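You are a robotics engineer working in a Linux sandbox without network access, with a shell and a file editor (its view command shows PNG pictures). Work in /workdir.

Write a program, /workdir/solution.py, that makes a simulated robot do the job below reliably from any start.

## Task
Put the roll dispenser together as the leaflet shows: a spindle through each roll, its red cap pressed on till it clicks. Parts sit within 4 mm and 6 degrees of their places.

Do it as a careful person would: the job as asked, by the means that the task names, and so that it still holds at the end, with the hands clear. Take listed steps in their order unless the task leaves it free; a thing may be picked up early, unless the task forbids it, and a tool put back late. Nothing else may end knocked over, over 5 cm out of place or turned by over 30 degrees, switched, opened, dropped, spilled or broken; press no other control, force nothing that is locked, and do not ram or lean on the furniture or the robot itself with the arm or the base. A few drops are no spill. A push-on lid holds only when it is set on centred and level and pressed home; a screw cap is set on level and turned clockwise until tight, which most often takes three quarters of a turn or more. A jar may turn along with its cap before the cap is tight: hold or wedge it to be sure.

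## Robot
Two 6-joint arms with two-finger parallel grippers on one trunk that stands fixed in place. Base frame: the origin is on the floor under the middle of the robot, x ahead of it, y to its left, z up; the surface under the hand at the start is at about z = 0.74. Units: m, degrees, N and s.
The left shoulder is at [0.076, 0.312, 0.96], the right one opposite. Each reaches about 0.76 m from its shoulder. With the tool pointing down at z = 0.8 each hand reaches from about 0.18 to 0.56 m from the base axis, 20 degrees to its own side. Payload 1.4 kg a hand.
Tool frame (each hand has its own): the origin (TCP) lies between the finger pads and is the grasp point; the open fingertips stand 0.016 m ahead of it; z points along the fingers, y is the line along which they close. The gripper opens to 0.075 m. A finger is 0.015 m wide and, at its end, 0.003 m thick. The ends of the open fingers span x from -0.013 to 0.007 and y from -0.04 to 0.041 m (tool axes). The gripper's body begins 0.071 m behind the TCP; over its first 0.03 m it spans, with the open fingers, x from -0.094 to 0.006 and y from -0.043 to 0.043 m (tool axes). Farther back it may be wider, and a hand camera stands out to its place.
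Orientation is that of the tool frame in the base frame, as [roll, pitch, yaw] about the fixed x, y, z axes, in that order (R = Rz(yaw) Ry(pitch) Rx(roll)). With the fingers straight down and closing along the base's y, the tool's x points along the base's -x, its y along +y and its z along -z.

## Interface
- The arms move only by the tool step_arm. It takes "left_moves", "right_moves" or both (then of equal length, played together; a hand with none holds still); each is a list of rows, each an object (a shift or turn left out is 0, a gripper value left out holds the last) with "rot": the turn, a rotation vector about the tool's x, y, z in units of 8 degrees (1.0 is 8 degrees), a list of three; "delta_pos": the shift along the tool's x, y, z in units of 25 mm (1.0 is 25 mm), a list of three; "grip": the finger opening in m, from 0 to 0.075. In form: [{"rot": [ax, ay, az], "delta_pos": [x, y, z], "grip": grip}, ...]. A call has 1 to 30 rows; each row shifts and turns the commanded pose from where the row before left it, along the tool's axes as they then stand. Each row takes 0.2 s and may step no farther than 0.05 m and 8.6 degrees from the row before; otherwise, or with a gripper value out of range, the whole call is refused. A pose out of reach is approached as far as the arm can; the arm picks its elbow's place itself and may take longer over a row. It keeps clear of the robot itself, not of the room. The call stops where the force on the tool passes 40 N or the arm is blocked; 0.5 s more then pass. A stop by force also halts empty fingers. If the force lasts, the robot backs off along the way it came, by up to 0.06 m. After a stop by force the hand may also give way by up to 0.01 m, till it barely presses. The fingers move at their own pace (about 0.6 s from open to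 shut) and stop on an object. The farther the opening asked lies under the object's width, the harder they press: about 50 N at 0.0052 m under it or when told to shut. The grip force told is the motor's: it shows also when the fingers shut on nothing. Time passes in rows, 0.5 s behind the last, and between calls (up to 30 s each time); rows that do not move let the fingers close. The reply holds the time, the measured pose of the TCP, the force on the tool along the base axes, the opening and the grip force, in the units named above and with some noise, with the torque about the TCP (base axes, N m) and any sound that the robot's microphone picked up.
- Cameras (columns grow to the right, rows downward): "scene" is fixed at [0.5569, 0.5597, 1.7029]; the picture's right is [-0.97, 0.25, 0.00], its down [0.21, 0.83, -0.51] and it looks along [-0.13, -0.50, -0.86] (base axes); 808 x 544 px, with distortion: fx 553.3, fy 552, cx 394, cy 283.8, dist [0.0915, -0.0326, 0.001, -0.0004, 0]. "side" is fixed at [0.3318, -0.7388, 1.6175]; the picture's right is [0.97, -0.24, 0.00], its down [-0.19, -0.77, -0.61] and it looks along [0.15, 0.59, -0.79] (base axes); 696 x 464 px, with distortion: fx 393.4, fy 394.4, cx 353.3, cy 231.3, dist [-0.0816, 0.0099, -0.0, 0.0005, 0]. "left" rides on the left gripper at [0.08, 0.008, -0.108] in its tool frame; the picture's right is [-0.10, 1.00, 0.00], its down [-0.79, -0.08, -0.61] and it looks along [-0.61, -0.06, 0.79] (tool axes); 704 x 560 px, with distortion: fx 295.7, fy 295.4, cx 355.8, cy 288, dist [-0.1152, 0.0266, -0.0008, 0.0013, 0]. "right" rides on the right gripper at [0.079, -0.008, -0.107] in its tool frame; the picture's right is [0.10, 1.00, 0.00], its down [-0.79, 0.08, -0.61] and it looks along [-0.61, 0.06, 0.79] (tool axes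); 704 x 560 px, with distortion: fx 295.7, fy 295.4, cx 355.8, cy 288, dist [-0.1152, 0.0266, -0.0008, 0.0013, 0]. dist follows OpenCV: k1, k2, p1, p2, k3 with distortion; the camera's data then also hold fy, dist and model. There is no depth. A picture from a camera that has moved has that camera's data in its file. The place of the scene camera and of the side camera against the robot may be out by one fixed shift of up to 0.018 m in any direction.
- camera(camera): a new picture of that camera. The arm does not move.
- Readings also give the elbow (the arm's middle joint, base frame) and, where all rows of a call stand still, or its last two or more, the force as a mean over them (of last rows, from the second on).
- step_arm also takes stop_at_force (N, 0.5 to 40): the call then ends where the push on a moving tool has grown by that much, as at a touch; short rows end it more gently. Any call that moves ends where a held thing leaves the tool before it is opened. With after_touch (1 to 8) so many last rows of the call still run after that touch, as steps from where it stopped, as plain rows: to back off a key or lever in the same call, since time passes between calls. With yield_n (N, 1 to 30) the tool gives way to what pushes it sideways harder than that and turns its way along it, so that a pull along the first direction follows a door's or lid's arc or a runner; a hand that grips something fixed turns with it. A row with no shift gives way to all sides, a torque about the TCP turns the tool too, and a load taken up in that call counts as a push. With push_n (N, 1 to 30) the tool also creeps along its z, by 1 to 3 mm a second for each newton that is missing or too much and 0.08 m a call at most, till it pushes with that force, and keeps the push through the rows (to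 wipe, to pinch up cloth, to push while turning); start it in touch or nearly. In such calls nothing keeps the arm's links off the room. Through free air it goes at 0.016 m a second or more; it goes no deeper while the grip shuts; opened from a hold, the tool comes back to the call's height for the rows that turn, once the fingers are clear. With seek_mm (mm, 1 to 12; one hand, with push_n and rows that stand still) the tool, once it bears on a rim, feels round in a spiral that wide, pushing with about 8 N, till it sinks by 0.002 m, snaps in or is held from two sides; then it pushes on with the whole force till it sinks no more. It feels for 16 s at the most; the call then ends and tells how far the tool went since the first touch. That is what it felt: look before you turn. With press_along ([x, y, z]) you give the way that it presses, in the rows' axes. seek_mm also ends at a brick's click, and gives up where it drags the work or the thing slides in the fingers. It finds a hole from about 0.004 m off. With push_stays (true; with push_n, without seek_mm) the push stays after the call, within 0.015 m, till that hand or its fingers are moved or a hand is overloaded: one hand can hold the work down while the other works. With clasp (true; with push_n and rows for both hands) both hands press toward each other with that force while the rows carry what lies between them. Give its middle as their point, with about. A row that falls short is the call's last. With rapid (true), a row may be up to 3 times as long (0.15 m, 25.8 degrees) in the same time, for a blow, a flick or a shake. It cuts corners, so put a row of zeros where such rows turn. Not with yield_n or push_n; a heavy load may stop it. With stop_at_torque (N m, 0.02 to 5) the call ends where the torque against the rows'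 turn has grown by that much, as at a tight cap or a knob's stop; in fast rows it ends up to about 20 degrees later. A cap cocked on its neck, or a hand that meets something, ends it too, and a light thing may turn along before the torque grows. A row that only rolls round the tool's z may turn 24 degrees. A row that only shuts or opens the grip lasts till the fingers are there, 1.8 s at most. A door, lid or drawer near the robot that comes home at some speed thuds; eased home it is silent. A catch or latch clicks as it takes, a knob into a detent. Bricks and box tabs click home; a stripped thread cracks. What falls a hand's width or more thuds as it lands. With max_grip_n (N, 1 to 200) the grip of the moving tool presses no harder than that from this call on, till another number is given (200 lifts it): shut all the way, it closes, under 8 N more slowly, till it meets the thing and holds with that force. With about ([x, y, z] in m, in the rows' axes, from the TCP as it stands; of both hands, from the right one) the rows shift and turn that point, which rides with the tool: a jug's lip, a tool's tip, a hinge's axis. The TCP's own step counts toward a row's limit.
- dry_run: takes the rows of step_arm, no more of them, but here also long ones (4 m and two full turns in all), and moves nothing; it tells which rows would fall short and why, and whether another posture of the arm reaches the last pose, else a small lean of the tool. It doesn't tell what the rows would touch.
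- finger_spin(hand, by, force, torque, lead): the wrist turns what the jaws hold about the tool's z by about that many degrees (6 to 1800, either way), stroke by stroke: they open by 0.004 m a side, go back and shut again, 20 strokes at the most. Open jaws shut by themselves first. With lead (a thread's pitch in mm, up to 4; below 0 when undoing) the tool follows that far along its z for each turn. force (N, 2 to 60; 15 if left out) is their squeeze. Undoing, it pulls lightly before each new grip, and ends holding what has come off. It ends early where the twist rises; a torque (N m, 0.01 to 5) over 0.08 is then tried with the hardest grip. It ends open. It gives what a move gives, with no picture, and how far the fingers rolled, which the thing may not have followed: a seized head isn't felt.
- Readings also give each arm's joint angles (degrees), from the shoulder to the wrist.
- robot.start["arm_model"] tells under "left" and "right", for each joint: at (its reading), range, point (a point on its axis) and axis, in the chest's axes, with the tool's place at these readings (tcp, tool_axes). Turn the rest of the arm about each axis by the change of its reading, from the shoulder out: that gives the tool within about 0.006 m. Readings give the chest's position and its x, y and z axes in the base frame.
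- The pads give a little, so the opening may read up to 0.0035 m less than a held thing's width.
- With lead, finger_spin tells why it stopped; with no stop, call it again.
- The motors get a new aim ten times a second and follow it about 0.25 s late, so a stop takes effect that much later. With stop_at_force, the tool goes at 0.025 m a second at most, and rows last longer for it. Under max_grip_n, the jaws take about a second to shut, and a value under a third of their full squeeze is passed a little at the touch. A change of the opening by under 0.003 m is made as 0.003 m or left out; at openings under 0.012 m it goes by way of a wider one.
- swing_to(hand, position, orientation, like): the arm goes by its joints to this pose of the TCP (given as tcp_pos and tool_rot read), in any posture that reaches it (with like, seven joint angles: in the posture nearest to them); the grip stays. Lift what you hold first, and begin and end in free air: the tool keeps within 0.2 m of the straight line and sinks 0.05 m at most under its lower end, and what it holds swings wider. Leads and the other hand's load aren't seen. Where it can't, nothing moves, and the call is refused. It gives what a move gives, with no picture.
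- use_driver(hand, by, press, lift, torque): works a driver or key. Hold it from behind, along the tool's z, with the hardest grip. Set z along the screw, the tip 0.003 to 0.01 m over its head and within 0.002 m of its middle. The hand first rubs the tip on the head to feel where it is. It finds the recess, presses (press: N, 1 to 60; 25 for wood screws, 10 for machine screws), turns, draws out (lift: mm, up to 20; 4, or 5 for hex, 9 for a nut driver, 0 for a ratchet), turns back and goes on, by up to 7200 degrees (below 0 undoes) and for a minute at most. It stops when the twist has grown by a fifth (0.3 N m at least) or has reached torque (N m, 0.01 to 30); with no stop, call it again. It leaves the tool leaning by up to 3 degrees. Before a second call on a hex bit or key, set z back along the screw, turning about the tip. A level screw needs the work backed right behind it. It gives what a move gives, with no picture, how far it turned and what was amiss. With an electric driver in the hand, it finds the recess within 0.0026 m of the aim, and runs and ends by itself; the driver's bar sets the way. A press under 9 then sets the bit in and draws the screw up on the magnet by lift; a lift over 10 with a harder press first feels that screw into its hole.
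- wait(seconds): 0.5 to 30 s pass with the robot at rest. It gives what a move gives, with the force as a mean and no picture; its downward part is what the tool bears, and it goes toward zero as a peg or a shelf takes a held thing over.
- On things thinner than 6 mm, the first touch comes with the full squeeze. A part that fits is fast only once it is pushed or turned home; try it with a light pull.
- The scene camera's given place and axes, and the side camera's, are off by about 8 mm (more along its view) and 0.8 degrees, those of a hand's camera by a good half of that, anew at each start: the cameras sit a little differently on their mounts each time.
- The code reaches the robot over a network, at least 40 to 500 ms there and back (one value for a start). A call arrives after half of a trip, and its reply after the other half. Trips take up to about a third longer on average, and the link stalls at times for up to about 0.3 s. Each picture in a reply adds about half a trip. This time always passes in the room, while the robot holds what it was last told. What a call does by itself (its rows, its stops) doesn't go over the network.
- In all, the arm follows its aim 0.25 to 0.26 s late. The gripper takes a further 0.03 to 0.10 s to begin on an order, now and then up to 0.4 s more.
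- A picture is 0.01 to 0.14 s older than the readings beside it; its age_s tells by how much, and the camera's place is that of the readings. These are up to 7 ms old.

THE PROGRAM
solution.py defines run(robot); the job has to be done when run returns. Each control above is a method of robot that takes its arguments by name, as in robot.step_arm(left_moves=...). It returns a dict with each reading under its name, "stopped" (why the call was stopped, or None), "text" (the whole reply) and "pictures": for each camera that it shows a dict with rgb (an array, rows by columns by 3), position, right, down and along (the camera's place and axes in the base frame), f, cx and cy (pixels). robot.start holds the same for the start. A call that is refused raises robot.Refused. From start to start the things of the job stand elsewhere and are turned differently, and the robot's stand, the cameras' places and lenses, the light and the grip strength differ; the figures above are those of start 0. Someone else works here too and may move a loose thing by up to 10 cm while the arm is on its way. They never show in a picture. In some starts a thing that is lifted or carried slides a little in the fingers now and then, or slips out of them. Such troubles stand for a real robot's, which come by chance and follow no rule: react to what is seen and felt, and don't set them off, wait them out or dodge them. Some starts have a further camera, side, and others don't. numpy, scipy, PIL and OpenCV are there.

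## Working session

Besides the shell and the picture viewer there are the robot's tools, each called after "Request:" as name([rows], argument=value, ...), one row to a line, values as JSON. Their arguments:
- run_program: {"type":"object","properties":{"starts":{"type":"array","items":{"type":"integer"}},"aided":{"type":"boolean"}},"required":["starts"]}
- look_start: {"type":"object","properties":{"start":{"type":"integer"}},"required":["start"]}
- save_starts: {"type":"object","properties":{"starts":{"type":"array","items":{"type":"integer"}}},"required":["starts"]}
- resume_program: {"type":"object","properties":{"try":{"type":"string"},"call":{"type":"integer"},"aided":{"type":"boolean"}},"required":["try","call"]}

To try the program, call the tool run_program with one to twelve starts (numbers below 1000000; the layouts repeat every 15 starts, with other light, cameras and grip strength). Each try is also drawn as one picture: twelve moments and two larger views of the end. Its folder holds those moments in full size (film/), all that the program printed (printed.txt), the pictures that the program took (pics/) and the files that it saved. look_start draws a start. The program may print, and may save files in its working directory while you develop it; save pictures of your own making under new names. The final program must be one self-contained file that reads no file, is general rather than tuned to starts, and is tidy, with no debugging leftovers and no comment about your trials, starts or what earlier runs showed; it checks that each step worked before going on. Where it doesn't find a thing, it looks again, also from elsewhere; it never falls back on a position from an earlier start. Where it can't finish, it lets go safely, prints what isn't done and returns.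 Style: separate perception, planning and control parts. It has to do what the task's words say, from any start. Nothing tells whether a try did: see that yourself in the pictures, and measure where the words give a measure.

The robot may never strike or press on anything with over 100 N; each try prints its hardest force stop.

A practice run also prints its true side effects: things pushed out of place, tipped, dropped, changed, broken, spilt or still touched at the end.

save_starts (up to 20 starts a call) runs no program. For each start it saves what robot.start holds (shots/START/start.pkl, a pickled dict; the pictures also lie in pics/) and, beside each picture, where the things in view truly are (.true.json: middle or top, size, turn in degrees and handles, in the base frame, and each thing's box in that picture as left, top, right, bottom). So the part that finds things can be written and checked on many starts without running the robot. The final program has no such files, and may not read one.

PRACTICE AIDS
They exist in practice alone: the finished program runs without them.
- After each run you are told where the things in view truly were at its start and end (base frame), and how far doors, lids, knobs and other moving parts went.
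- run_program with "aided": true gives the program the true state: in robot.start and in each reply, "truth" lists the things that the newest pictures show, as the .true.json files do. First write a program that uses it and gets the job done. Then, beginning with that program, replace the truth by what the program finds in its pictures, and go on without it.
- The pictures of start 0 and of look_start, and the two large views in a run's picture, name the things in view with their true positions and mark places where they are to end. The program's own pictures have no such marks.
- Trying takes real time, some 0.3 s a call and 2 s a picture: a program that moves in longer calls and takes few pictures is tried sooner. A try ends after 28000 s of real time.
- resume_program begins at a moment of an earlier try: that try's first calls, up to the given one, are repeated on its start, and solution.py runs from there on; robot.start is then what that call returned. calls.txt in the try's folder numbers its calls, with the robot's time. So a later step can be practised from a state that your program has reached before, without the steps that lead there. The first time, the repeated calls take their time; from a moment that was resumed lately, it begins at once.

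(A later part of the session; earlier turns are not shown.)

View /workdir/v/m0.png

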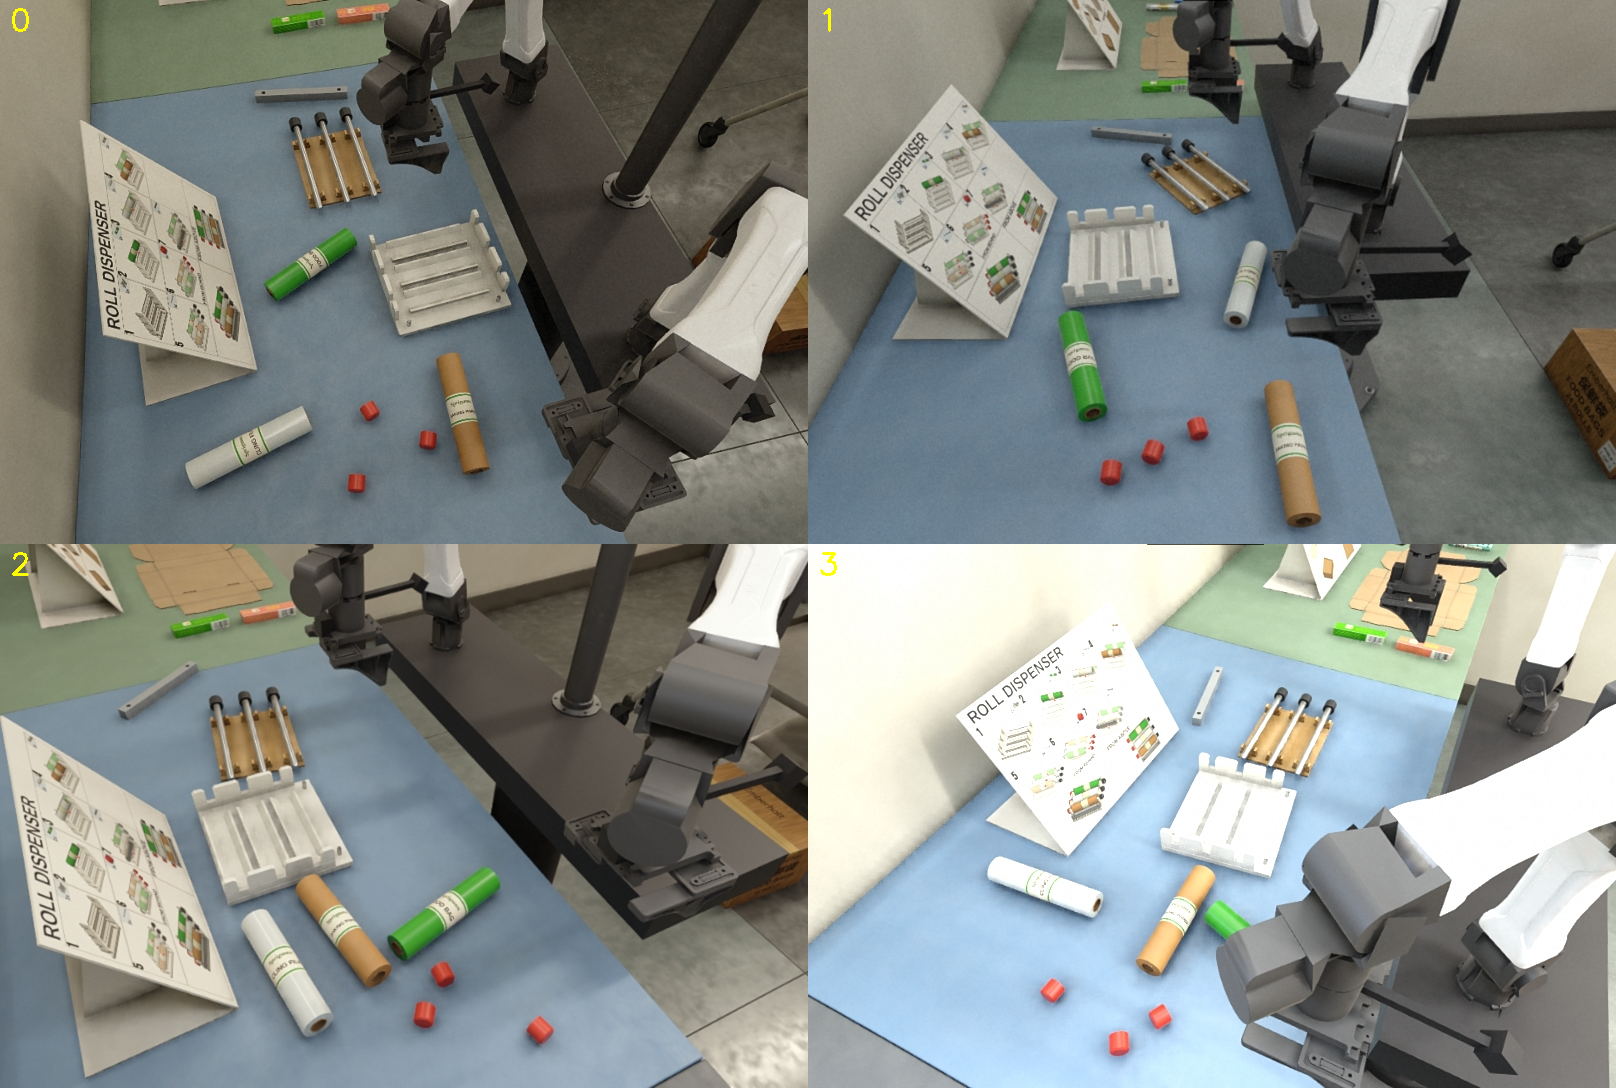

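View /workdir/v/m1.png

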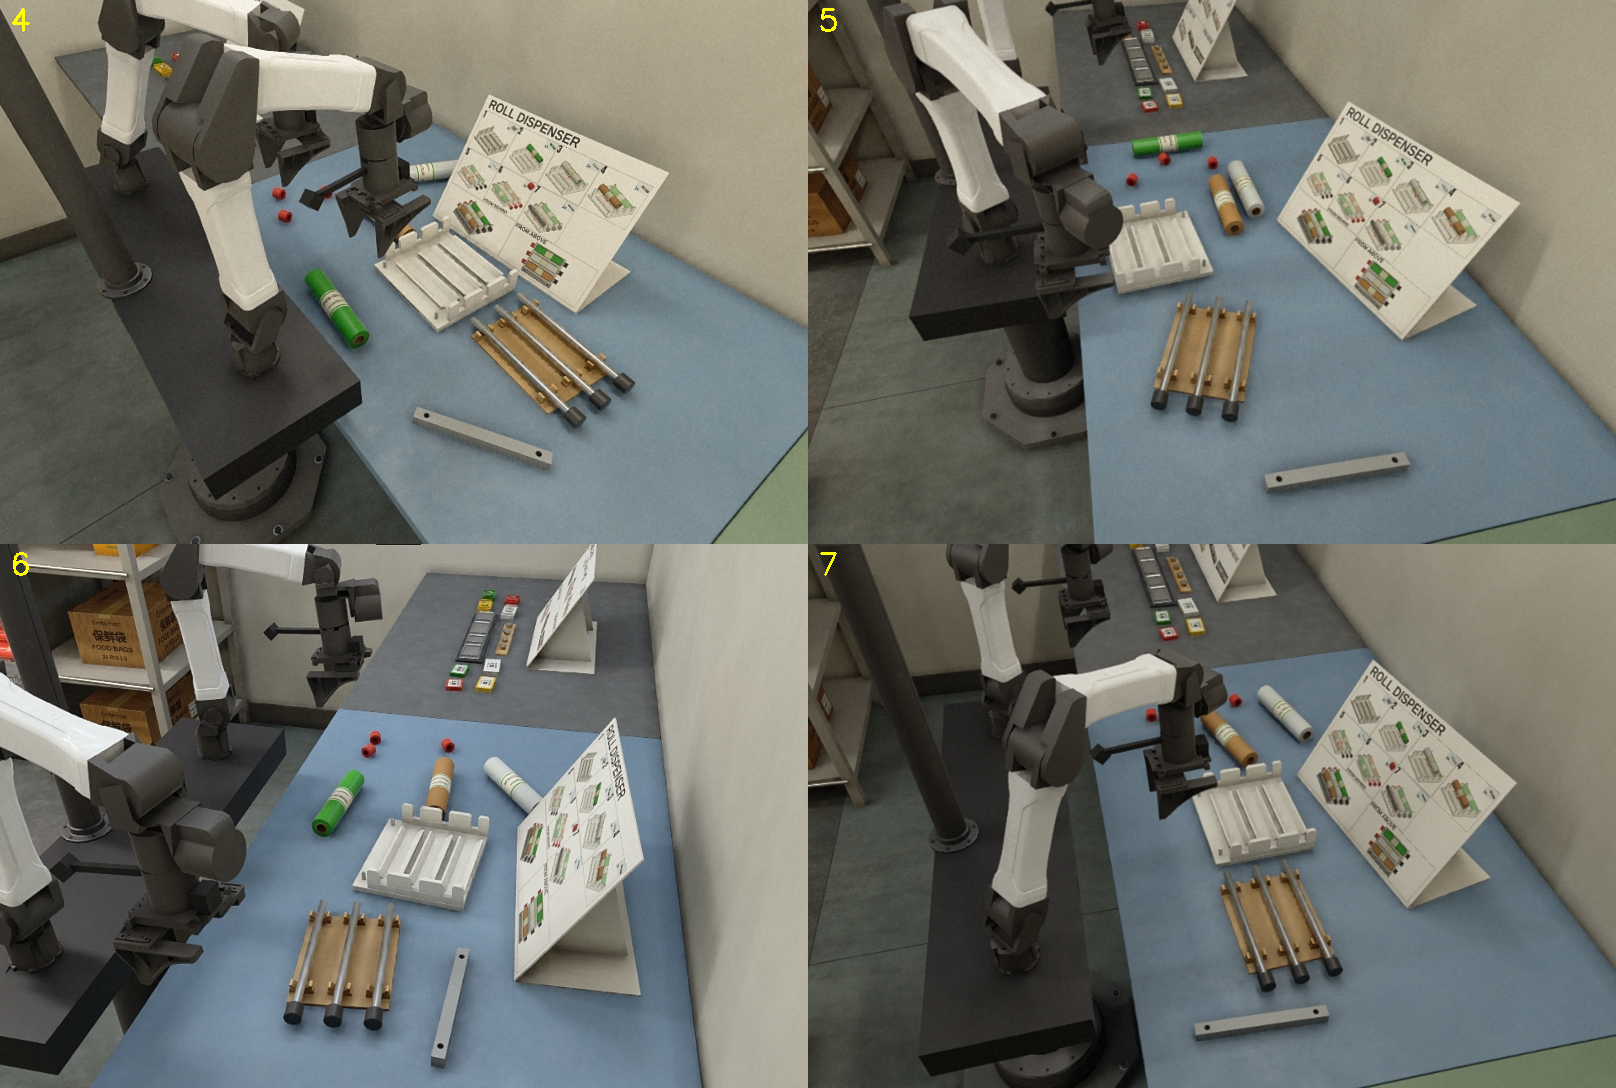

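View /workdir/v/m2.png

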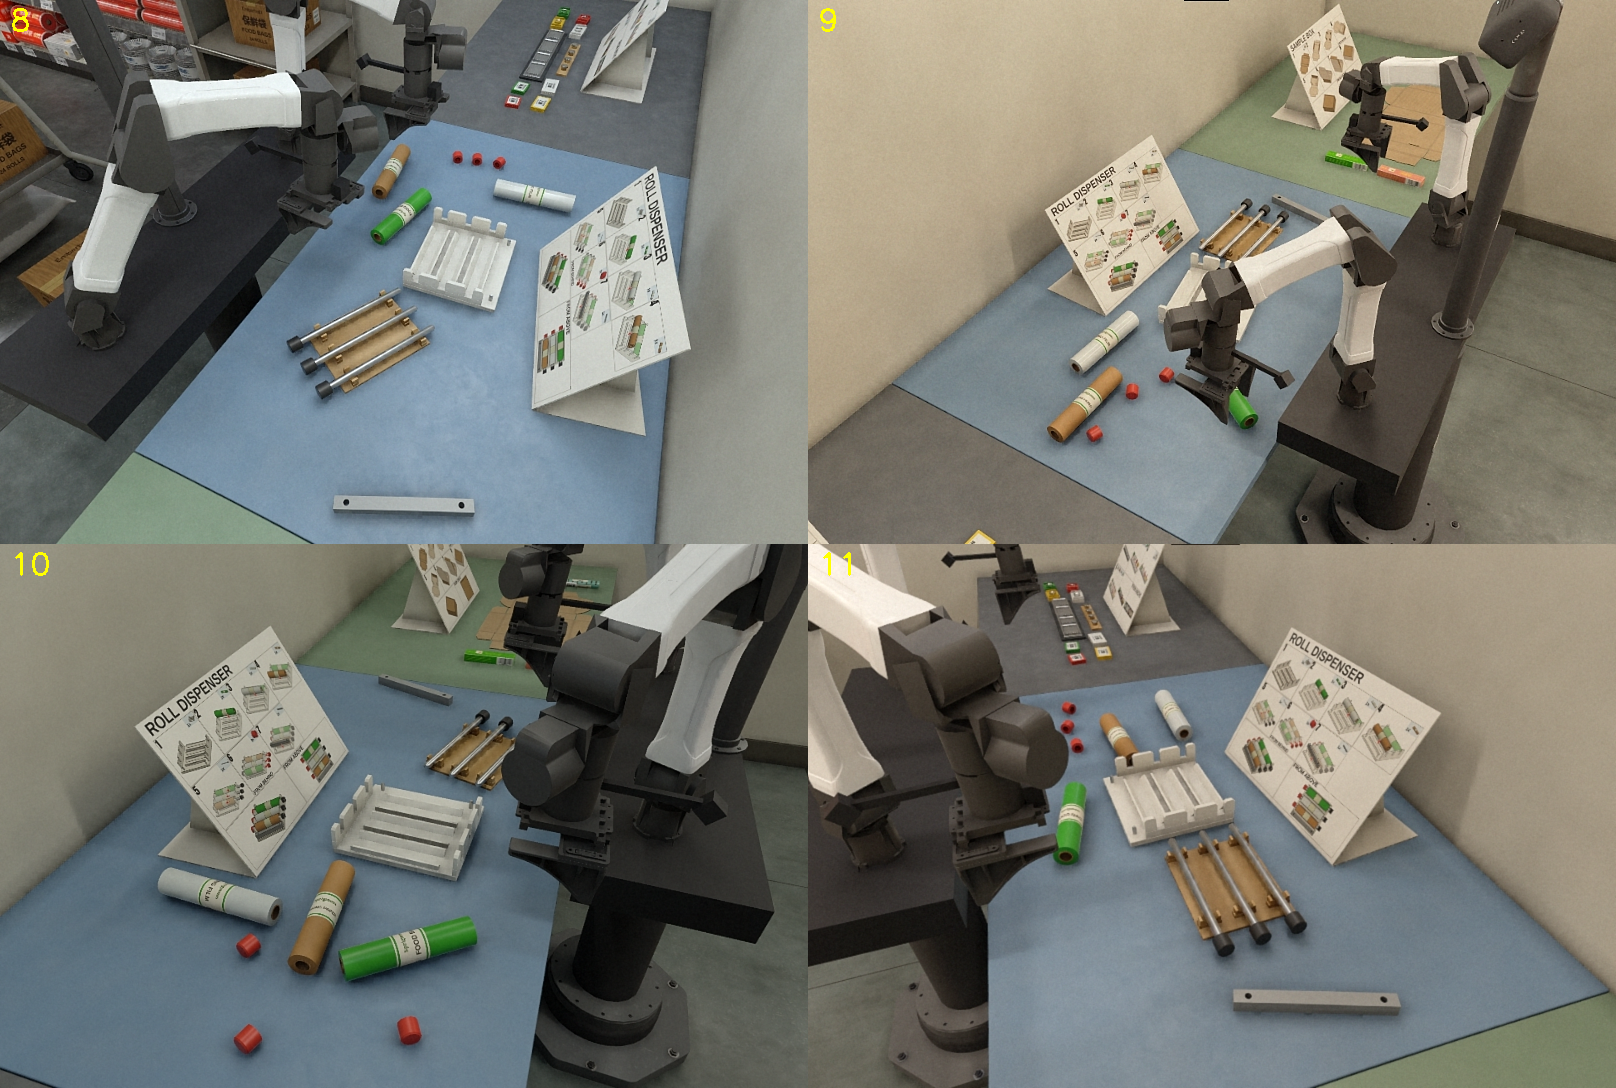

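View /workdir/v/m3.png

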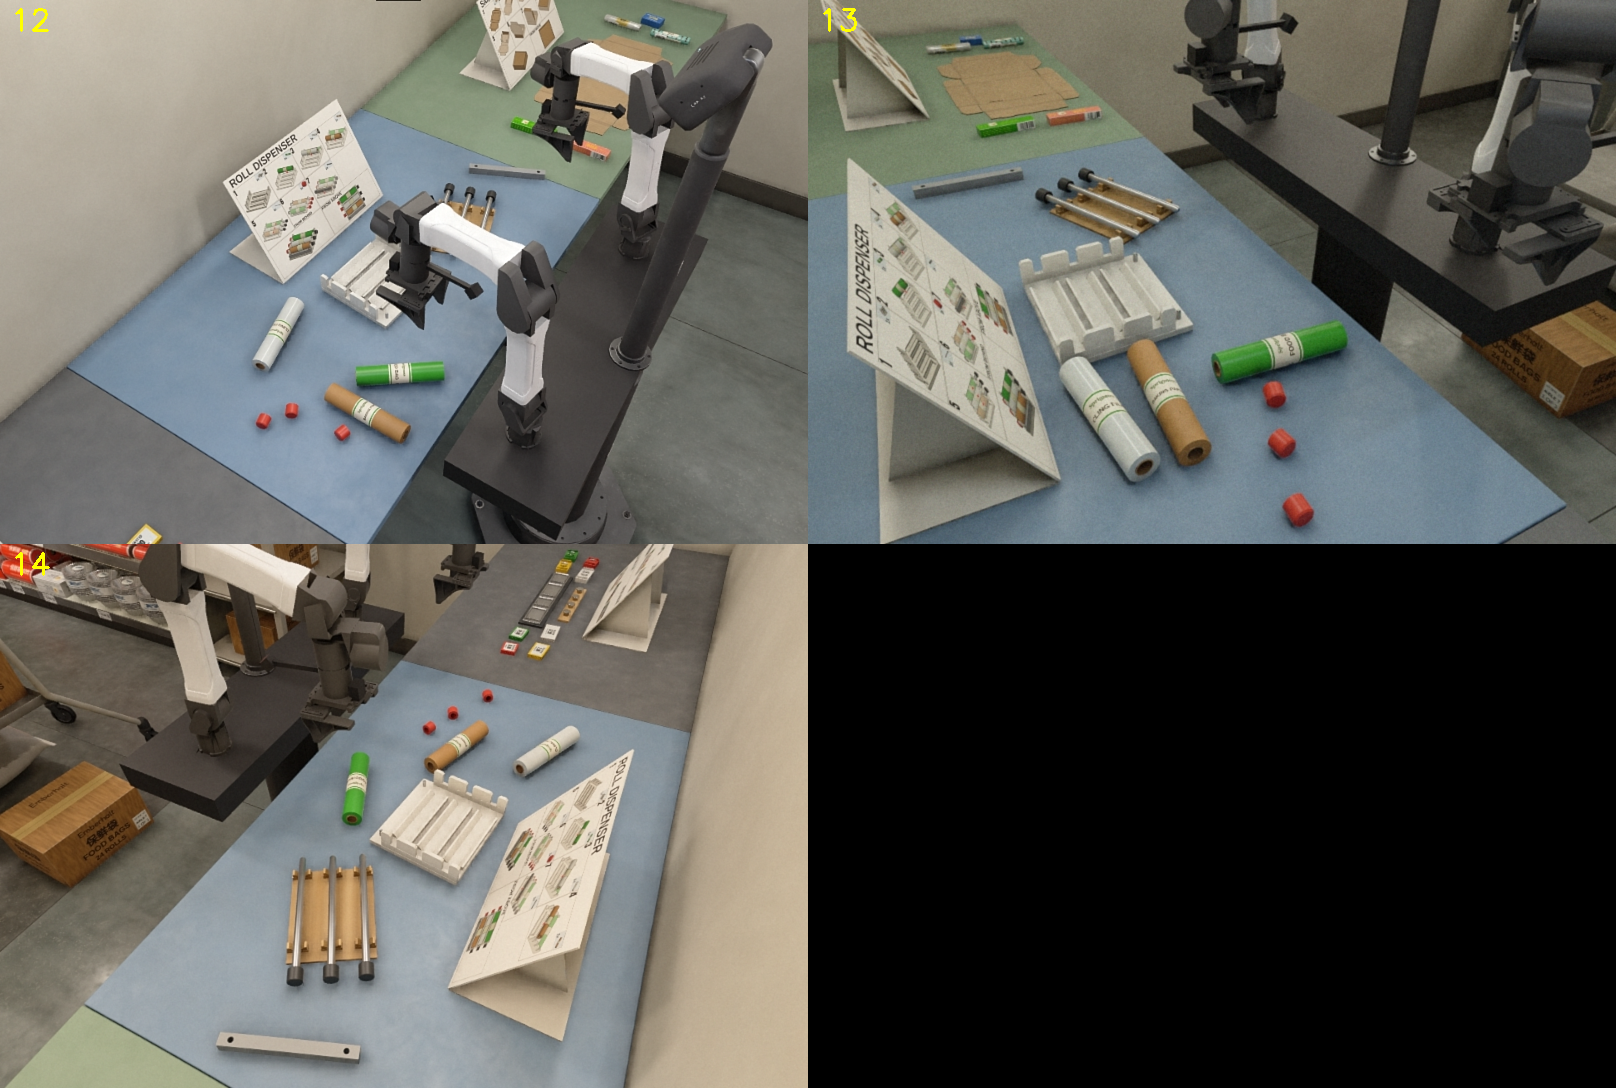

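```bash
cd /workdir; python3 -c "
import json,glob,pickle
for i in range(15):
    T={}
    for f in glob.glob(f'shots/{i}/pics/*.true.json'):
        for t in json.load(open(f))['things']:
            T[(t['name'],tuple(t['centre']))]=t
    s=pickle.load(open(f'shots/{i}/start.pkl','rb'))
    print('---',i, s['left_tcp_pos'], s['right_tcp_pos'], s['chest position'],s['chest axes'])
    for k in sorted(T):
        t=T[k]; print('  ',t['name'].ljust(22),t['centre'],t['size'],t['yaw'],t['tilt'],t['foot_top_z'], {a:b for a,b in t.items() if a not in ('name','centre','size','yaw','tilt','foot_top_z','box')})
"
```

```text
--- 0 [0.2436, 0.481, 1.0213] [0.3199, -0.0954, 0.9643] [-0.0, -0.0001, 0.96] [[1.0, 0.0, 0.0], [0.0, 1.0, 0.0], [0.0, 0.0, 1.0]]
   baking paper refill    [0.369, 0.314, 0.762] [0.2, 0.044, 0.044] -93.0 0 [0.74, 0.784] {}
   cling film refill      [0.723, 0.286, 0.762] [0.2, 0.044, 0.044] 14.0 0 [0.74, 0.784] {}
   dispenser frame        [0.329, 0.037, 0.769] [0.226, 0.208, 0.058] -177.0 0 [0.74, 0.798] {}
   end cap                [0.437, 0.347, 0.754] [0.028, 0.028, 0.024] -22.0 90 [0.738, 0.77] {}
   end cap                [0.521, 0.275, 0.754] [0.028, 0.028, 0.024] 19.0 90 [0.738, 0.77] {}
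   end cap                [0.567, 0.385, 0.754] [0.028, 0.028, 0.024] -16.0 90 [0.738, 0.77] {}
   food bag refill        [0.569, -0.042, 0.762] [0.2, 0.044, 0.044] 27.0 0 [0.74, 0.784] {}
   guide bar              [0.509, -0.533, 0.751] [0.22, 0.02, 0.022] 171.0 0 [0.74, 0.762] {}
   spindle                [0.414, -0.312, 0.761] [0.028, 0.028, 0.266] 3.0 90 [0.746, 0.776] {}
   spindle                [0.474, -0.309, 0.761] [0.028, 0.028, 0.266] 3.0 90 [0.746, 0.776] {}
   spindle                [0.534, -0.306, 0.761] [0.028, 0.028, 0.266] 3.0 90 [0.746, 0.776] {}
   spindle rest           [0.473, -0.298, 0.752] [0.2, 0.16, 0.024] -87.0 0 [0.74, 0.764] {}
--- 1 [0.1875, 0.628, 0.9636] [0.272, 0.0326, 0.9633] [-0.0001, 0.0001, 0.9599] [[1.0, 0.0, 0.0], [0.0, 1.0, 0.0], [0.0, 0.0, 1.0]]
   baking paper refill    [0.25, 0.682, 0.762] [0.2, 0.044, 0.044] -90.0 0 [0.74, 0.784] {}
   cling film refill      [0.271, 0.342, 0.762] [0.2, 0.044, 0.044] 72.0 0 [0.74, 0.784] {}
   dispenser frame        [0.512, 0.25, 0.769] [0.226, 0.208, 0.058] -85.0 0 [0.74, 0.798] {}
   end cap                [0.378, 0.642, 0.754] [0.028, 0.028, 0.024] 11.0 90 [0.738, 0.77] {}
   end cap                [0.444, 0.674, 0.754] [0.028, 0.028, 0.024] -19.0 90 [0.738, 0.77] {}
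   end cap                [0.5, 0.701, 0.754] [0.028, 0.028, 0.024] -4.0 90 [0.738, 0.77] {}
   food bag refill        [0.561, 0.514, 0.762] [0.2, 0.044, 0.044] -73.0 0 [0.74, 0.784] {}
   guide bar              [0.511, -0.253, 0.751] [0.22, 0.02, 0.022] -14.0 0 [0.74, 0.762] {}
   spindle                [0.299, -0.072, 0.761] [0.028, 0.028, 0.266] 32.0 90 [0.746, 0.776] {}
   spindle                [0.35, -0.04, 0.761] [0.028, 0.028, 0.266] 32.0 90 [0.746, 0.776] {}
   spindle                [0.401, -0.008, 0.761] [0.028, 0.028, 0.266] 32.0 90 [0.746, 0.776] {}
   spindle rest           [0.344, -0.031, 0.752] [0.2, 0.16, 0.024] -58.0 0 [0.74, 0.764] {}
--- 2 [0.2513, 0.475, 1.0135] [0.3094, -0.1292, 0.9631] [-0.0001, -0.0001, 0.96] [[1.0, 0.0, 0.0], [0.0, 1.0, 0.0], [0.0, 0.0, 1.0]]
   baking paper refill    [0.525, 0.208, 0.762] [0.2, 0.044, 0.044] -81.0 0 [0.74, 0.784] {}
   cling film refill      [0.623, 0.236, 0.762] [0.2, 0.044, 0.044] -83.0 0 [0.74, 0.784] {}
   dispenser frame        [0.553, -0.029, 0.769] [0.226, 0.208, 0.058] -92.0 0 [0.74, 0.798] {}
   end cap                [0.352, 0.467, 0.754] [0.028, 0.028, 0.024] 13.0 90 [0.738, 0.77] {}
   end cap                [0.426, 0.34, 0.754] [0.028, 0.028, 0.024] -4.0 90 [0.738, 0.77] {}
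   end cap                [0.479, 0.381, 0.754] [0.028, 0.028, 0.024] -37.0 90 [0.738, 0.77] {}
   food bag refill        [0.371, 0.251, 0.762] [0.2, 0.044, 0.044] -165.0 0 [0.74, 0.784] {}
   guide bar              [0.625, -0.56, 0.751] [0.22, 0.02, 0.022] -145.0 0 [0.74, 0.762] {}
   spindle                [0.435, -0.303, 0.761] [0.028, 0.028, 0.266] -9.0 90 [0.746, 0.776] {}
   spindle                [0.494, -0.312, 0.761] [0.028, 0.028, 0.266] -9.0 90 [0.746, 0.776] {}
   spindle                [0.554, -0.322, 0.761] [0.028, 0.028, 0.266] -9.0 90 [0.746, 0.776] {}
   spindle rest           [0.496, -0.301, 0.752] [0.2, 0.16, 0.024] -99.0 0 [0.74, 0.764] {}
--- 3 [0.2068, 0.5147, 0.9917] [0.2977, -0.3987, 0.9608] [-0.0002, 0.0, 0.9601] [[1.0, 0.0, 0.0], [0.0, 1.0, 0.0], [0.0, 0.0, 1.0]]
   baking paper refill    [0.491, 0.339, 0.762] [0.2, 0.044, 0.044] -90.0 0 [0.74, 0.784] {}
   cling film refill      [0.724, 0.385, 0.762] [0.2, 0.044, 0.044] 4.0 0 [0.74, 0.784] {}
   dispenser frame        [0.506, 0.087, 0.769] [0.226, 0.208, 0.058] -82.0 0 [0.74, 0.798] {}
   end cap                [0.44, 0.494, 0.754] [0.028, 0.028, 0.024] -30.0 90 [0.738, 0.77] {}
   end cap                [0.472, 0.552, 0.754] [0.028, 0.028, 0.024] 35.0 90 [0.738, 0.77] {}
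   end cap                [0.603, 0.529, 0.754] [0.028, 0.028, 0.024] -7.0 90 [0.738, 0.77] {}
   foil sample            [0.298, -0.699, 0.751] [0.14, 0.034, 0.022] -2.0 0 [0.74, 0.762] {}
   food bag refill        [0.351, 0.334, 0.762] [0.2, 0.044, 0.044] 161.0 0 [0.74, 0.784] {}
   guide bar              [0.723, -0.259, 0.751] [0.22, 0.02, 0.022] -79.0 0 [0.74, 0.762] {}
   paper sample           [0.473, -0.704, 0.751] [0.14, 0.034, 0.022] 3.0 0 [0.74, 0.762] {}
   spindle                [0.437, -0.209, 0.761] [0.028, 0.028, 0.266] 2.0 90 [0.746, 0.776] {}
   spindle                [0.497, -0.207, 0.761] [0.028, 0.028, 0.266] 2.0 90 [0.746, 0.776] {}
   spindle                [0.557, -0.205, 0.761] [0.028, 0.028, 0.266] 2.0 90 [0.746, 0.776] {}
   spindle rest           [0.496, -0.196, 0.752] [0.2, 0.16, 0.024] -88.0 0 [0.74, 0.764] {}
--- 4 [0.2745, 0.0076, 0.9631] [0.2903, -0.2678, 0.9628] [-0.0, -0.0002, 0.9601] [[1.0, 0.0, 0.0], [0.0, 1.0, 0.0], [0.0, 0.0, 1.0]]
   baking paper refill    [0.507, -0.023, 0.762] [0.2, 0.044, 0.044] -89.0 0 [0.74, 0.784] {}
   cling film refill      [0.711, 0.067, 0.762] [0.2, 0.044, 0.044] -25.0 0 [0.74, 0.784] {}
   dispenser frame        [0.493, -0.258, 0.769] [0.226, 0.208, 0.058] -93.0 0 [0.74, 0.798] {}
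   end cap                [0.324, 0.133, 0.754] [0.028, 0.028, 0.024] 26.0 90 [0.738, 0.77] {}
   end cap                [0.359, 0.228, 0.754] [0.028, 0.028, 0.024] 25.0 90 [0.738, 0.77] {}
   end cap                [0.458, 0.16, 0.754] [0.028, 0.028, 0.024] 2.0 90 [0.738, 0.77] {}
   food bag refill        [0.256, -0.202, 0.762] [0.2, 0.044, 0.044] -96.0 0 [0.74, 0.784] {}
   guide bar              [0.291, -0.575, 0.751] [0.22, 0.02, 0.022] -58.0 0 [0.74, 0.762] {}
   leaflet                [0.724, -0.283, 0.873] [0.42, 0.193, 0.265] -88.0 0 [0.74, 1.005] {}
   spindle                [0.441, -0.524, 0.761] [0.028, 0.028, 0.266] -4.0 90 [0.746, 0.776] {}
   spindle                [0.501, -0.528, 0.761] [0.028, 0.028, 0.266] -4.0 90 [0.746, 0.776] {}
   spindle                [0.561, -0.532, 0.761] [0.028, 0.028, 0.266] -4.0 90 [0.746, 0.776] {}
   spindle rest           [0.501, -0.517, 0.752] [0.2, 0.16, 0.024] -94.0 0 [0.74, 0.764] {}
--- 5 [0.3134, 0.3582, 0.9616] [0.1685, -0.5389, 0.9642] [0.0003, 0.0001, 0.9599] [[1.0, 0.0, 0.0], [0.0, 1.0, 0.0], [0.0, 0.0, 1.0]]
   baking paper refill    [0.553, -0.114, 0.762] [0.2, 0.044, 0.044] -92.0 0 [0.74, 0.784] {}
   cling film refill      [0.62, -0.061, 0.762] [0.2, 0.044, 0.044] -91.0 0 [0.74, 0.784] {}
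   dispenser frame        [0.359, -0.227, 0.769] [0.226, 0.208, 0.058] 93.0 0 [0.74, 0.798] {}
   end cap                [0.345, 0.057, 0.754] [0.028, 0.028, 0.024] -23.0 90 [0.738, 0.77] {}
   end cap                [0.445, 0.137, 0.754] [0.028, 0.028, 0.024] 17.0 90 [0.738, 0.77] {}
   end cap                [0.571, 0.088, 0.754] [0.028, 0.028, 0.024] -6.0 90 [0.738, 0.77] {}
   food bag refill        [0.466, 0.202, 0.762] [0.2, 0.044, 0.044] -178.0 0 [0.74, 0.784] {}
   guide bar              [0.542, -0.806, 0.751] [0.22, 0.02, 0.022] 177.0 0 [0.74, 0.762] {}
   red label screen       [0.457, 0.475, 0.746] [0.052, 0.044, 0.012] -85.0 0 [0.74, 0.752] {}
   spindle                [0.351, -0.517, 0.761] [0.028, 0.028, 0.266] -24.0 90 [0.746, 0.776] {}
   spindle                [0.406, -0.541, 0.761] [0.028, 0.028, 0.266] -24.0 90 [0.746, 0.776] {}
   spindle                [0.461, -0.566, 0.761] [0.028, 0.028, 0.266] -24.0 90 [0.746, 0.776] {}
   spindle rest           [0.41, -0.531, 0.752] [0.2, 0.16, 0.024] -114.0 0 [0.74, 0.764] {}
   yellow label screen    [0.542, 0.497, 0.746] [0.076, 0.044, 0.012] -93.0 0 [0.74, 0.752] {}
--- 6 [0.2853, 0.3667, 0.9896] [0.3123, -0.3596, 0.9836] [0.0002, -0.0001, 0.96] [[1.0, 0.0, 0.0], [0.0, 1.0, 0.0], [0.0, 0.0, 1.0]]
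   baking paper refill    [0.519, 0.413, 0.762] [0.2, 0.044, 0.044] -86.0 0 [0.74, 0.784] {}
   cling film refill      [0.676, 0.454, 0.762] [0.2, 0.044, 0.044] -53.0 0 [0.74, 0.784] {}
   dispenser frame        [0.53, 0.171, 0.769] [0.226, 0.208, 0.058] -94.0 0 [0.74, 0.798] {}
   end cap                [0.321, 0.555, 0.754] [0.028, 0.028, 0.024] -22.0 90 [0.738, 0.77] {}
   end cap                [0.321, 0.619, 0.754] [0.028, 0.028, 0.024] 15.0 90 [0.738, 0.77] {}
   end cap                [0.5, 0.619, 0.754] [0.028, 0.028, 0.024] 30.0 90 [0.738, 0.77] {}
   foil sample            [0.298, -0.599, 0.751] [0.14, 0.034, 0.022] -2.0 0 [0.74, 0.762] {}
   food bag refill        [0.32, 0.315, 0.762] [0.2, 0.044, 0.044] 86.0 0 [0.74, 0.784] {}
   guide bar              [0.643, -0.167, 0.751] [0.22, 0.02, 0.022] -91.0 0 [0.74, 0.762] {}
   paper sample           [0.473, -0.604, 0.751] [0.14, 0.034, 0.022] 3.0 0 [0.74, 0.762] {}Traceback (most recent call last):
  File "<string>", line 11, in <module>
    t=T[k]; print('  ',t['name'].ljust(22),t['centre'],t['size'],t['yaw'],t['tilt'],t['foot_top_z'], {a:b for a,b in t.items() if a not in ('name','centre','size','yaw','tilt','foot_top_z','box')})
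                                                       ~^^^^^^^^
KeyError: 'size'
```

Request:
look_start(start=4)

```text
time: 0.0
left_tcp_pos: [0.2745, 0.0076, 0.9631]
left_tool_rot: [-179.9, 0.4, 179.8]
left_wrist_force: [0.3, 0.1, 0.3]
left_ft_torque: [0.01, 0.0, 0.0]
left_width: 0.0751
left_finger_force: 0.0
left_joint angles: [48.7, 26.3, 0.0, 75.9, 77.5, 90.3, 48.4]
left_elbow: [0.1499, 0.1971, 1.197]
right_tcp_pos: [0.2903, -0.2678, 0.9628]
right_tool_rot: [179.8, 0.1, -179.9]
right_wrist_force: [-1.0, 0.6, -0.2]
right_ft_torque: [-0.01, 0.03, 0.02]
right_width: 0.0751
right_finger_force: 0.0
right_joint angles: [6.6, 0.9, 0.0, 107.5, 71.4, 89.8, 6.4]
right_elbow: [0.0842, -0.297, 1.2242]
chest position: [-0.0, -0.0002, 0.9601]
chest axes: [[1.0, 0.0, 0.0], [0.0, 1.0, 0.0], [0.0, 0.0, 1.0]]
pictures: runs/002_start4/pics/000_scene.png, runs/002_start4/pics/000_right.png, runs/002_start4/pics/000_left.png, runs/002_start4/pics/000_side.png
```

```bash
cd /workdir; python3 -c "
import json,glob,pickle
names=['dispenser frame','baking paper refill','cling film refill','food bag refill','guide bar','spindle rest','end cap','leaflet']
for i in range(15):
    T={}
    for f in glob.glob(f'shots/{i}/pics/*.true.json'):
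        for t in json.load(open(f))['things']:
            if 'centre' in t: T[(t['name'],tuple(t['centre']))]=t
            else: print(t)
    print('---',i,end=' ')
    for n in names:
      for k in sorted(T):
        t=T[k]
        if t['name']==n: print(n[:5],t['centre'][:2],t.get('yaw'),end=' | ')
    print()
"; ls runs/002_start4 runs/002_start4/pics
python3 -c "
import pickle,cv2,numpy as np
out=[]
for i,(c) in [(4,(430,80,680,320)),(5,(460,90,720,345)),(7,(480,105,720,370)),(11,(410,75,640,330))]:
    s=pickle.load(open(f'shots/{i}/start.pkl','rb'))
    im=s['pictures']['scene']['rgb'][:,:,::-1]
    out.append(cv2.resize(im[c[1]:c[3],c[0]:c[2]],(900,900),interpolation=cv2.INTER_CUBIC))
cv2.imwrite('v/a.png',np.hstack(out[:2]))
"
```

```text
--- 0 dispe [0.329, 0.037] -177.0 | bakin [0.369, 0.314] -93.0 | cling [0.723, 0.286] 14.0 | food  [0.569, -0.042] 27.0 | guide [0.509, -0.533] 171.0 | spind [0.473, -0.298] -87.0 | end c [0.437, 0.347] -22.0 | end c [0.521, 0.275] 19.0 | end c [0.567, 0.385] -16.0 | 
--- 1 dispe [0.512, 0.25] -85.0 | bakin [0.25, 0.682] -90.0 | cling [0.271, 0.342] 72.0 | food  [0.561, 0.514] -73.0 | guide [0.511, -0.253] -14.0 | spind [0.344, -0.031] -58.0 | end c [0.378, 0.642] 11.0 | end c [0.444, 0.674] -19.0 | end c [0.5, 0.701] -4.0 | 
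--- 2 dispe [0.553, -0.029] -92.0 | bakin [0.525, 0.208] -81.0 | cling [0.623, 0.236] -83.0 | food  [0.371, 0.251] -165.0 | guide [0.625, -0.56] -145.0 | spind [0.496, -0.301] -99.0 | end c [0.352, 0.467] 13.0 | end c [0.426, 0.34] -4.0 | end c [0.479, 0.381] -37.0 | 
--- 3 dispe [0.506, 0.087] -82.0 | bakin [0.491, 0.339] -90.0 | cling [0.724, 0.385] 4.0 | food  [0.351, 0.334] 161.0 | guide [0.723, -0.259] -79.0 | spind [0.496, -0.196] -88.0 | end c [0.44, 0.494] -30.0 | end c [0.472, 0.552] 35.0 | end c [0.603, 0.529] -7.0 | 
--- 4 dispe [0.493, -0.258] -93.0 | bakin [0.507, -0.023] -89.0 | cling [0.711, 0.067] -25.0 | food  [0.256, -0.202] -96.0 | guide [0.291, -0.575] -58.0 | spind [0.501, -0.517] -94.0 | end c [0.324, 0.133] 26.0 | end c [0.359, 0.228] 25.0 | end c [0.458, 0.16] 2.0 | leafl [0.724, -0.283] -88.0 | 
--- 5 dispe [0.359, -0.227] 93.0 | bakin [0.553, -0.114] -92.0 | cling [0.62, -0.061] -91.0 | food  [0.466, 0.202] -178.0 | guide [0.542, -0.806] 177.0 | spind [0.41, -0.531] -114.0 | end c [0.345, 0.057] -23.0 | end c [0.445, 0.137] 17.0 | end c [0.571, 0.088] -6.0 | 
--- 6 dispe [0.53, 0.171] -94.0 | bakin [0.519, 0.413] -86.0 | cling [0.676, 0.454] -53.0 | food  [0.32, 0.315] 86.0 | guide [0.643, -0.167] -91.0 | spind [0.459, -0.106] -82.0 | end c [0.321, 0.555] -22.0 | end c [0.321, 0.619] 15.0 | end c [0.5, 0.619] 30.0 | 
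--- 7 dispe [0.534, 0.027] -89.0 | bakin [0.553, 0.294] -73.0 | cling [0.713, 0.355] 105.0 | food  [0.419, 0.291] -111.0 | guide [0.426, -0.439] -4.0 | spind [0.509, -0.239] -88.0 | end c [0.39, 0.435] -7.0 | end c [0.443, 0.444] 10.0 | end c [0.611, 0.448] 16.0 | 
--- 8 dispe [0.545, 0.224] 93.0 | bakin [0.258, 0.46] -85.0 | cling [0.637, 0.514] 4.0 | food  [0.358, 0.303] -103.0 | guide [0.635, -0.317] 23.0 | spind [0.44, -0.055] -121.0 | end c [0.398, 0.606] 23.0 | end c [0.452, 0.619] 19.0 | end c [0.514, 0.628] -15.0 | 
--- 9 dispe [0.503, 0.091] -80.0 | bakin [0.57, 0.525] -92.0 | cling [0.647, 0.355] -95.0 | food  [0.327, 0.338] 147.0 | guide [0.474, -0.378] 168.0 | spind [0.574, -0.183] -92.0 | end c [0.469, 0.365] 0.0 | end c [0.508, 0.444] 32.0 | end c [0.51, 0.578] -19.0 | 
--- 10 dispe [0.453, 0.291] -1.0 | bakin [0.514, 0.548] -84.0 | cling [0.685, 0.565] 178.0 | food  [0.371, 0.569] 38.0 | guide [0.616, -0.249] -17.0 | spind [0.391, 0.001] -105.0 | end c [0.331, 0.69] 30.0 | end c [0.521, 0.765] -18.0 | end c [0.597, 0.634] -19.0 | 
--- 11 dispe [0.528, -0.159] -87.0 | bakin [0.482, 0.08] -84.0 | cling [0.633, 0.162] 90.0 | food  [0.335, -0.189] 77.0 | guide [0.6, -0.674] 161.0 | spind [0.565, -0.419] -87.0 | end c [0.375, 0.197] -29.0 | end c [0.384, 0.1] 1.0 | end c [0.39, 0.294] 37.0 | 
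--- 12 dispe [0.576, 0.028] -95.0 | bakin [0.384, 0.378] 0.0 | cling [0.682, 0.309] 104.0 | food  [0.378, 0.253] -143.0 | guide [0.5, -0.525] 24.0 | spind [0.501, -0.251] -73.0 | end c [0.404, 0.445] -14.0 | end c [0.528, 0.459] 32.0 | end c [0.564, 0.512] 15.0 | 
--- 13 dispe [0.57, 0.047] -91.0 | bakin [0.576, 0.29] -94.0 | cling [0.656, 0.28] -84.0 | food  [0.39, 0.283] -6.0 | guide [0.67, -0.483] -2.0 | spind [0.441, -0.244] -64.0 | end c [0.44, 0.347] -19.0 | end c [0.478, 0.421] 9.0 | end c [0.514, 0.507] -2.0 | 
--- 14 dispe [0.553, -0.21] -97.0 | bakin [0.493, 0.047] -107.0 | cling [0.694, 0.127] -113.0 | food  [0.34, -0.191] -67.0 | guide [0.525, -0.737] 20.0 | spind [0.456, -0.495] -60.0 | end c [0.397, 0.096] -15.0 | end c [0.427, 0.182] 27.0 | end c [0.484, 0.297] 29.0 | 
runs/002_start4:
pics

runs/002_start4/pics:
000_left.json
000_left.png
000_right.json
000_right.png
000_scene.json
000_scene.png
000_side.json
000_side.png
```

View /workdir/runs/002_start4/pics/000_scene.png

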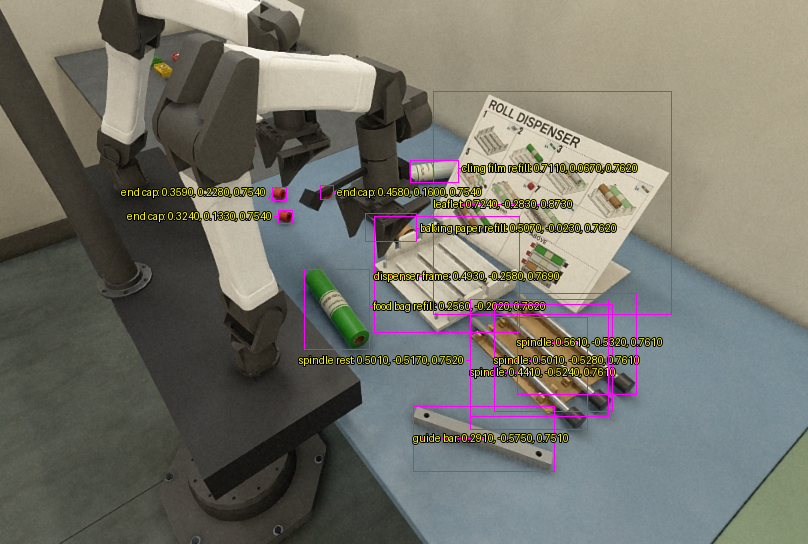

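View /workdir/v/a.png

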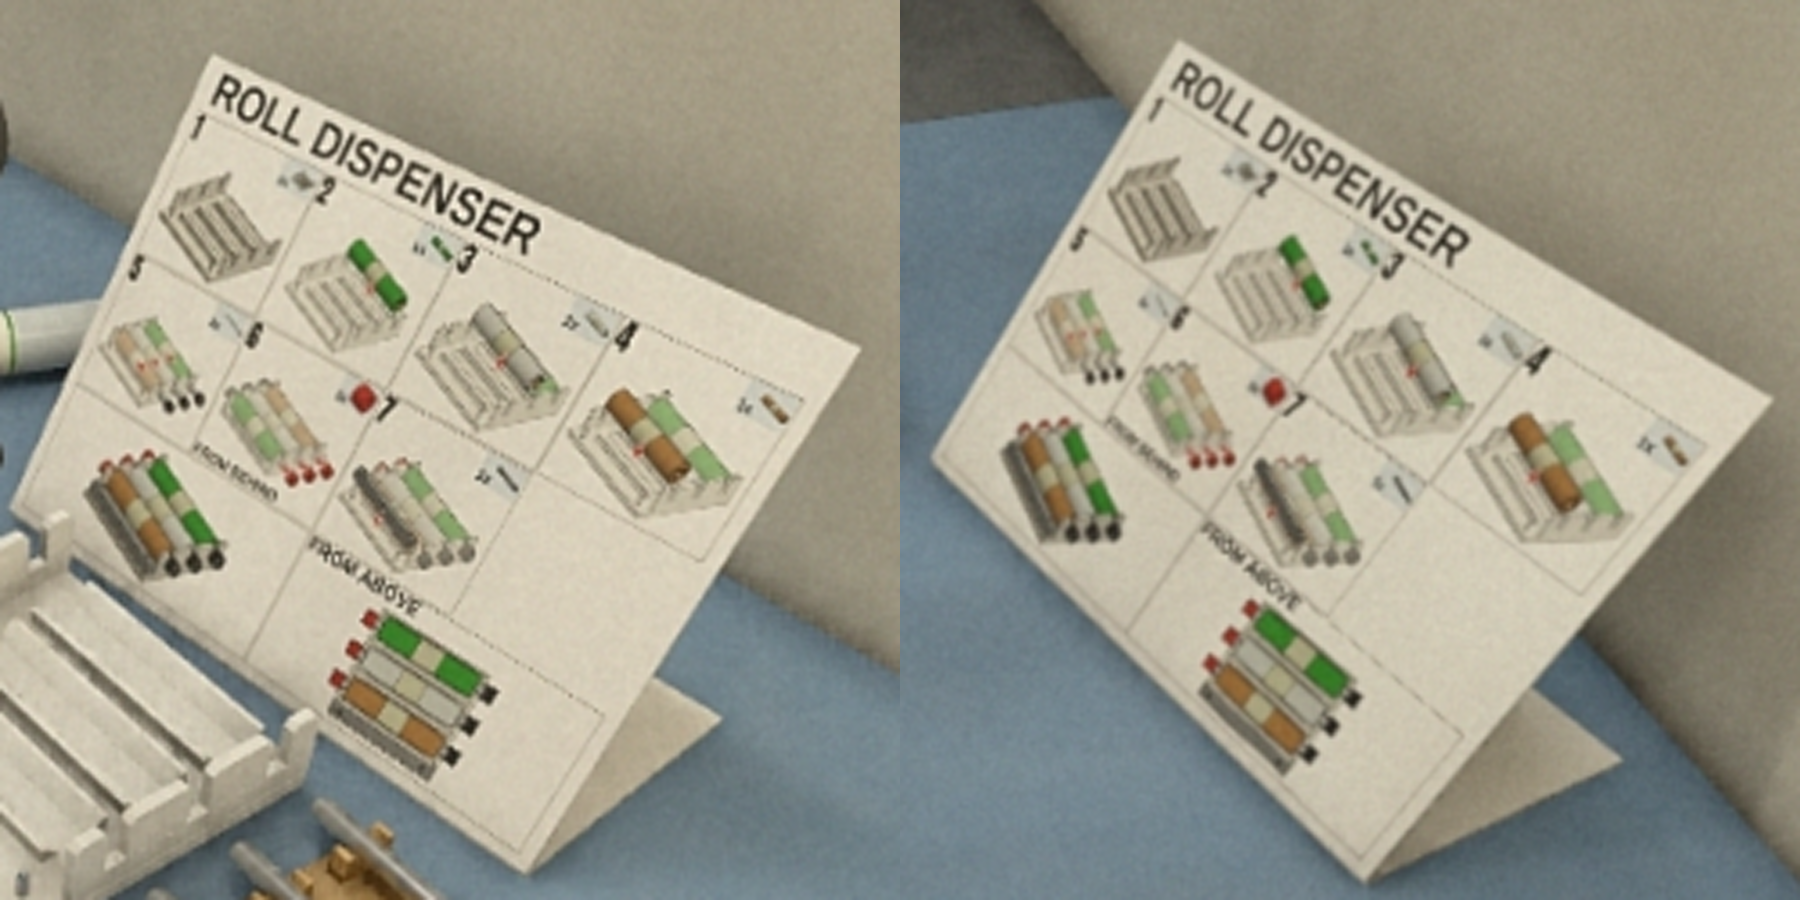

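```bash
cd /workdir; cat > solution.py <<'EOF'
import numpy as np, pickle, os, sys, time
from scipy.spatial.transform import Rotation as Rot

def pose(r, h):
    return np.array(r[h+'_tcp_pos']), Rot.from_euler('xyz', r[h+'_tool_rot'], degrees=True).as_matrix()

def down(yaw=0, pitch=0):
    return Rot.from_euler('ZY', [yaw, -pitch], degrees=True).as_matrix() @ np.diag([-1., 1, -1])

def rows(p0, R0, p1, R1, grip=None, step=0.03, astep=7):
    rv = Rot.from_matrix(R0.T @ R1).as_rotvec(degrees=True)
    n = max(1, int(np.ceil(max(np.linalg.norm(p1-p0)/step, np.linalg.norm(rv)/astep))))
    out = []
    for i in range(n):
        Ri = R0 @ Rot.from_rotvec(rv*i/n, degrees=True).as_matrix()
        row = {'rot': list(rv/n/8), 'delta_pos': list(Ri.T @ (p1-p0)/n/0.025)}
        if grip is not None: row['grip'] = grip
        out.append(row)
    return out

def run(robot):
    print(os.getcwd(), os.listdir('.'), sys.version, os.cpu_count())
    print([a for a in dir(robot) if not a.startswith('_')])
    log = []
    r = robot.start
    print(r.get('truth'))
    cmd = {h: pose(r, h) for h in ('left', 'right')}
    def go(h, p, R, grip=None):
        p = np.array(p, float)
        rw = rows(*cmd[h], p, R, grip)
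        t = time.time()
        r = robot.step_arm(**{h+'_moves': rw})
        cmd[h] = (p, R)
        pm, Rm = pose(r, h)
        print('go', h, p, 'err', np.round((pm-p)*1000, 1), np.round(Rot.from_matrix(Rm @ R.T).as_rotvec(degrees=True), 1), r['time'], list(r['pictures']), time.time()-t)
        log.append(r)
        return r
    def cam(c):
        t = time.time()
        r = robot.camera(camera=c); log.append(r)
        print('cam', r['time'] if 'time' in r else None, list(r), time.time()-t)
        return r
    r = go('left', [0.3, 0.25, 0.98], down())
    print(r['text']); print(list(r))
    r = go('right', [0.45, -0.27, 0.93], down())
    r = cam('right'); print(r['text'])
    print(robot.dry_run(right_moves=rows(*cmd['right'], np.array([0.75, -0.27, 0.93]), down())))
    for p, R in [([0.5, -0.27, 0.86], down()), ([0.52, -0.27, 0.86], down(0, -20)), ([0.5, -0.27, 0.86], down(90)), ([0.5, -0.2, 0.84], down(90)), ([0.5, -0.27, 0.86], down(0)), ([0.5, -0.27, 0.86], down(-90)), ([0.5, -0.34, 0.84], down(-90)), ([0.5, -0.5, 0.85], down(-90)), ([0.5, -0.53, 0.84], down(0)), ([0.3, -0.575, 0.82], down(0)),([0.3, -0.25, 0.85], down(0)),
                 ([0.45, -0.28, 0.96], down(0, 0)), ([0.58, -0.28, 0.96], down(0, 20)), ([0.55, -0.38, 0.92], down(0, 0)), ([0.55, -0.18, 0.92], down(0, 0))]:
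        go('right', p, R)
        cam('right')
    for p, R in [([0.33, 0.13, 0.82], down()), ([0.33, 0.13, 0.82], down(90)), ([0.46, 0.16, 0.80], down(90)), ([0.5, 0.05, 0.84], down(0)), ([0.5, 0.08, 0.84], down(-90))]:
        go('left', p, R)
        cam('left')
    pickle.dump(log, open('log.pkl', 'wb'))
EOF
```

```text
(no output)
```

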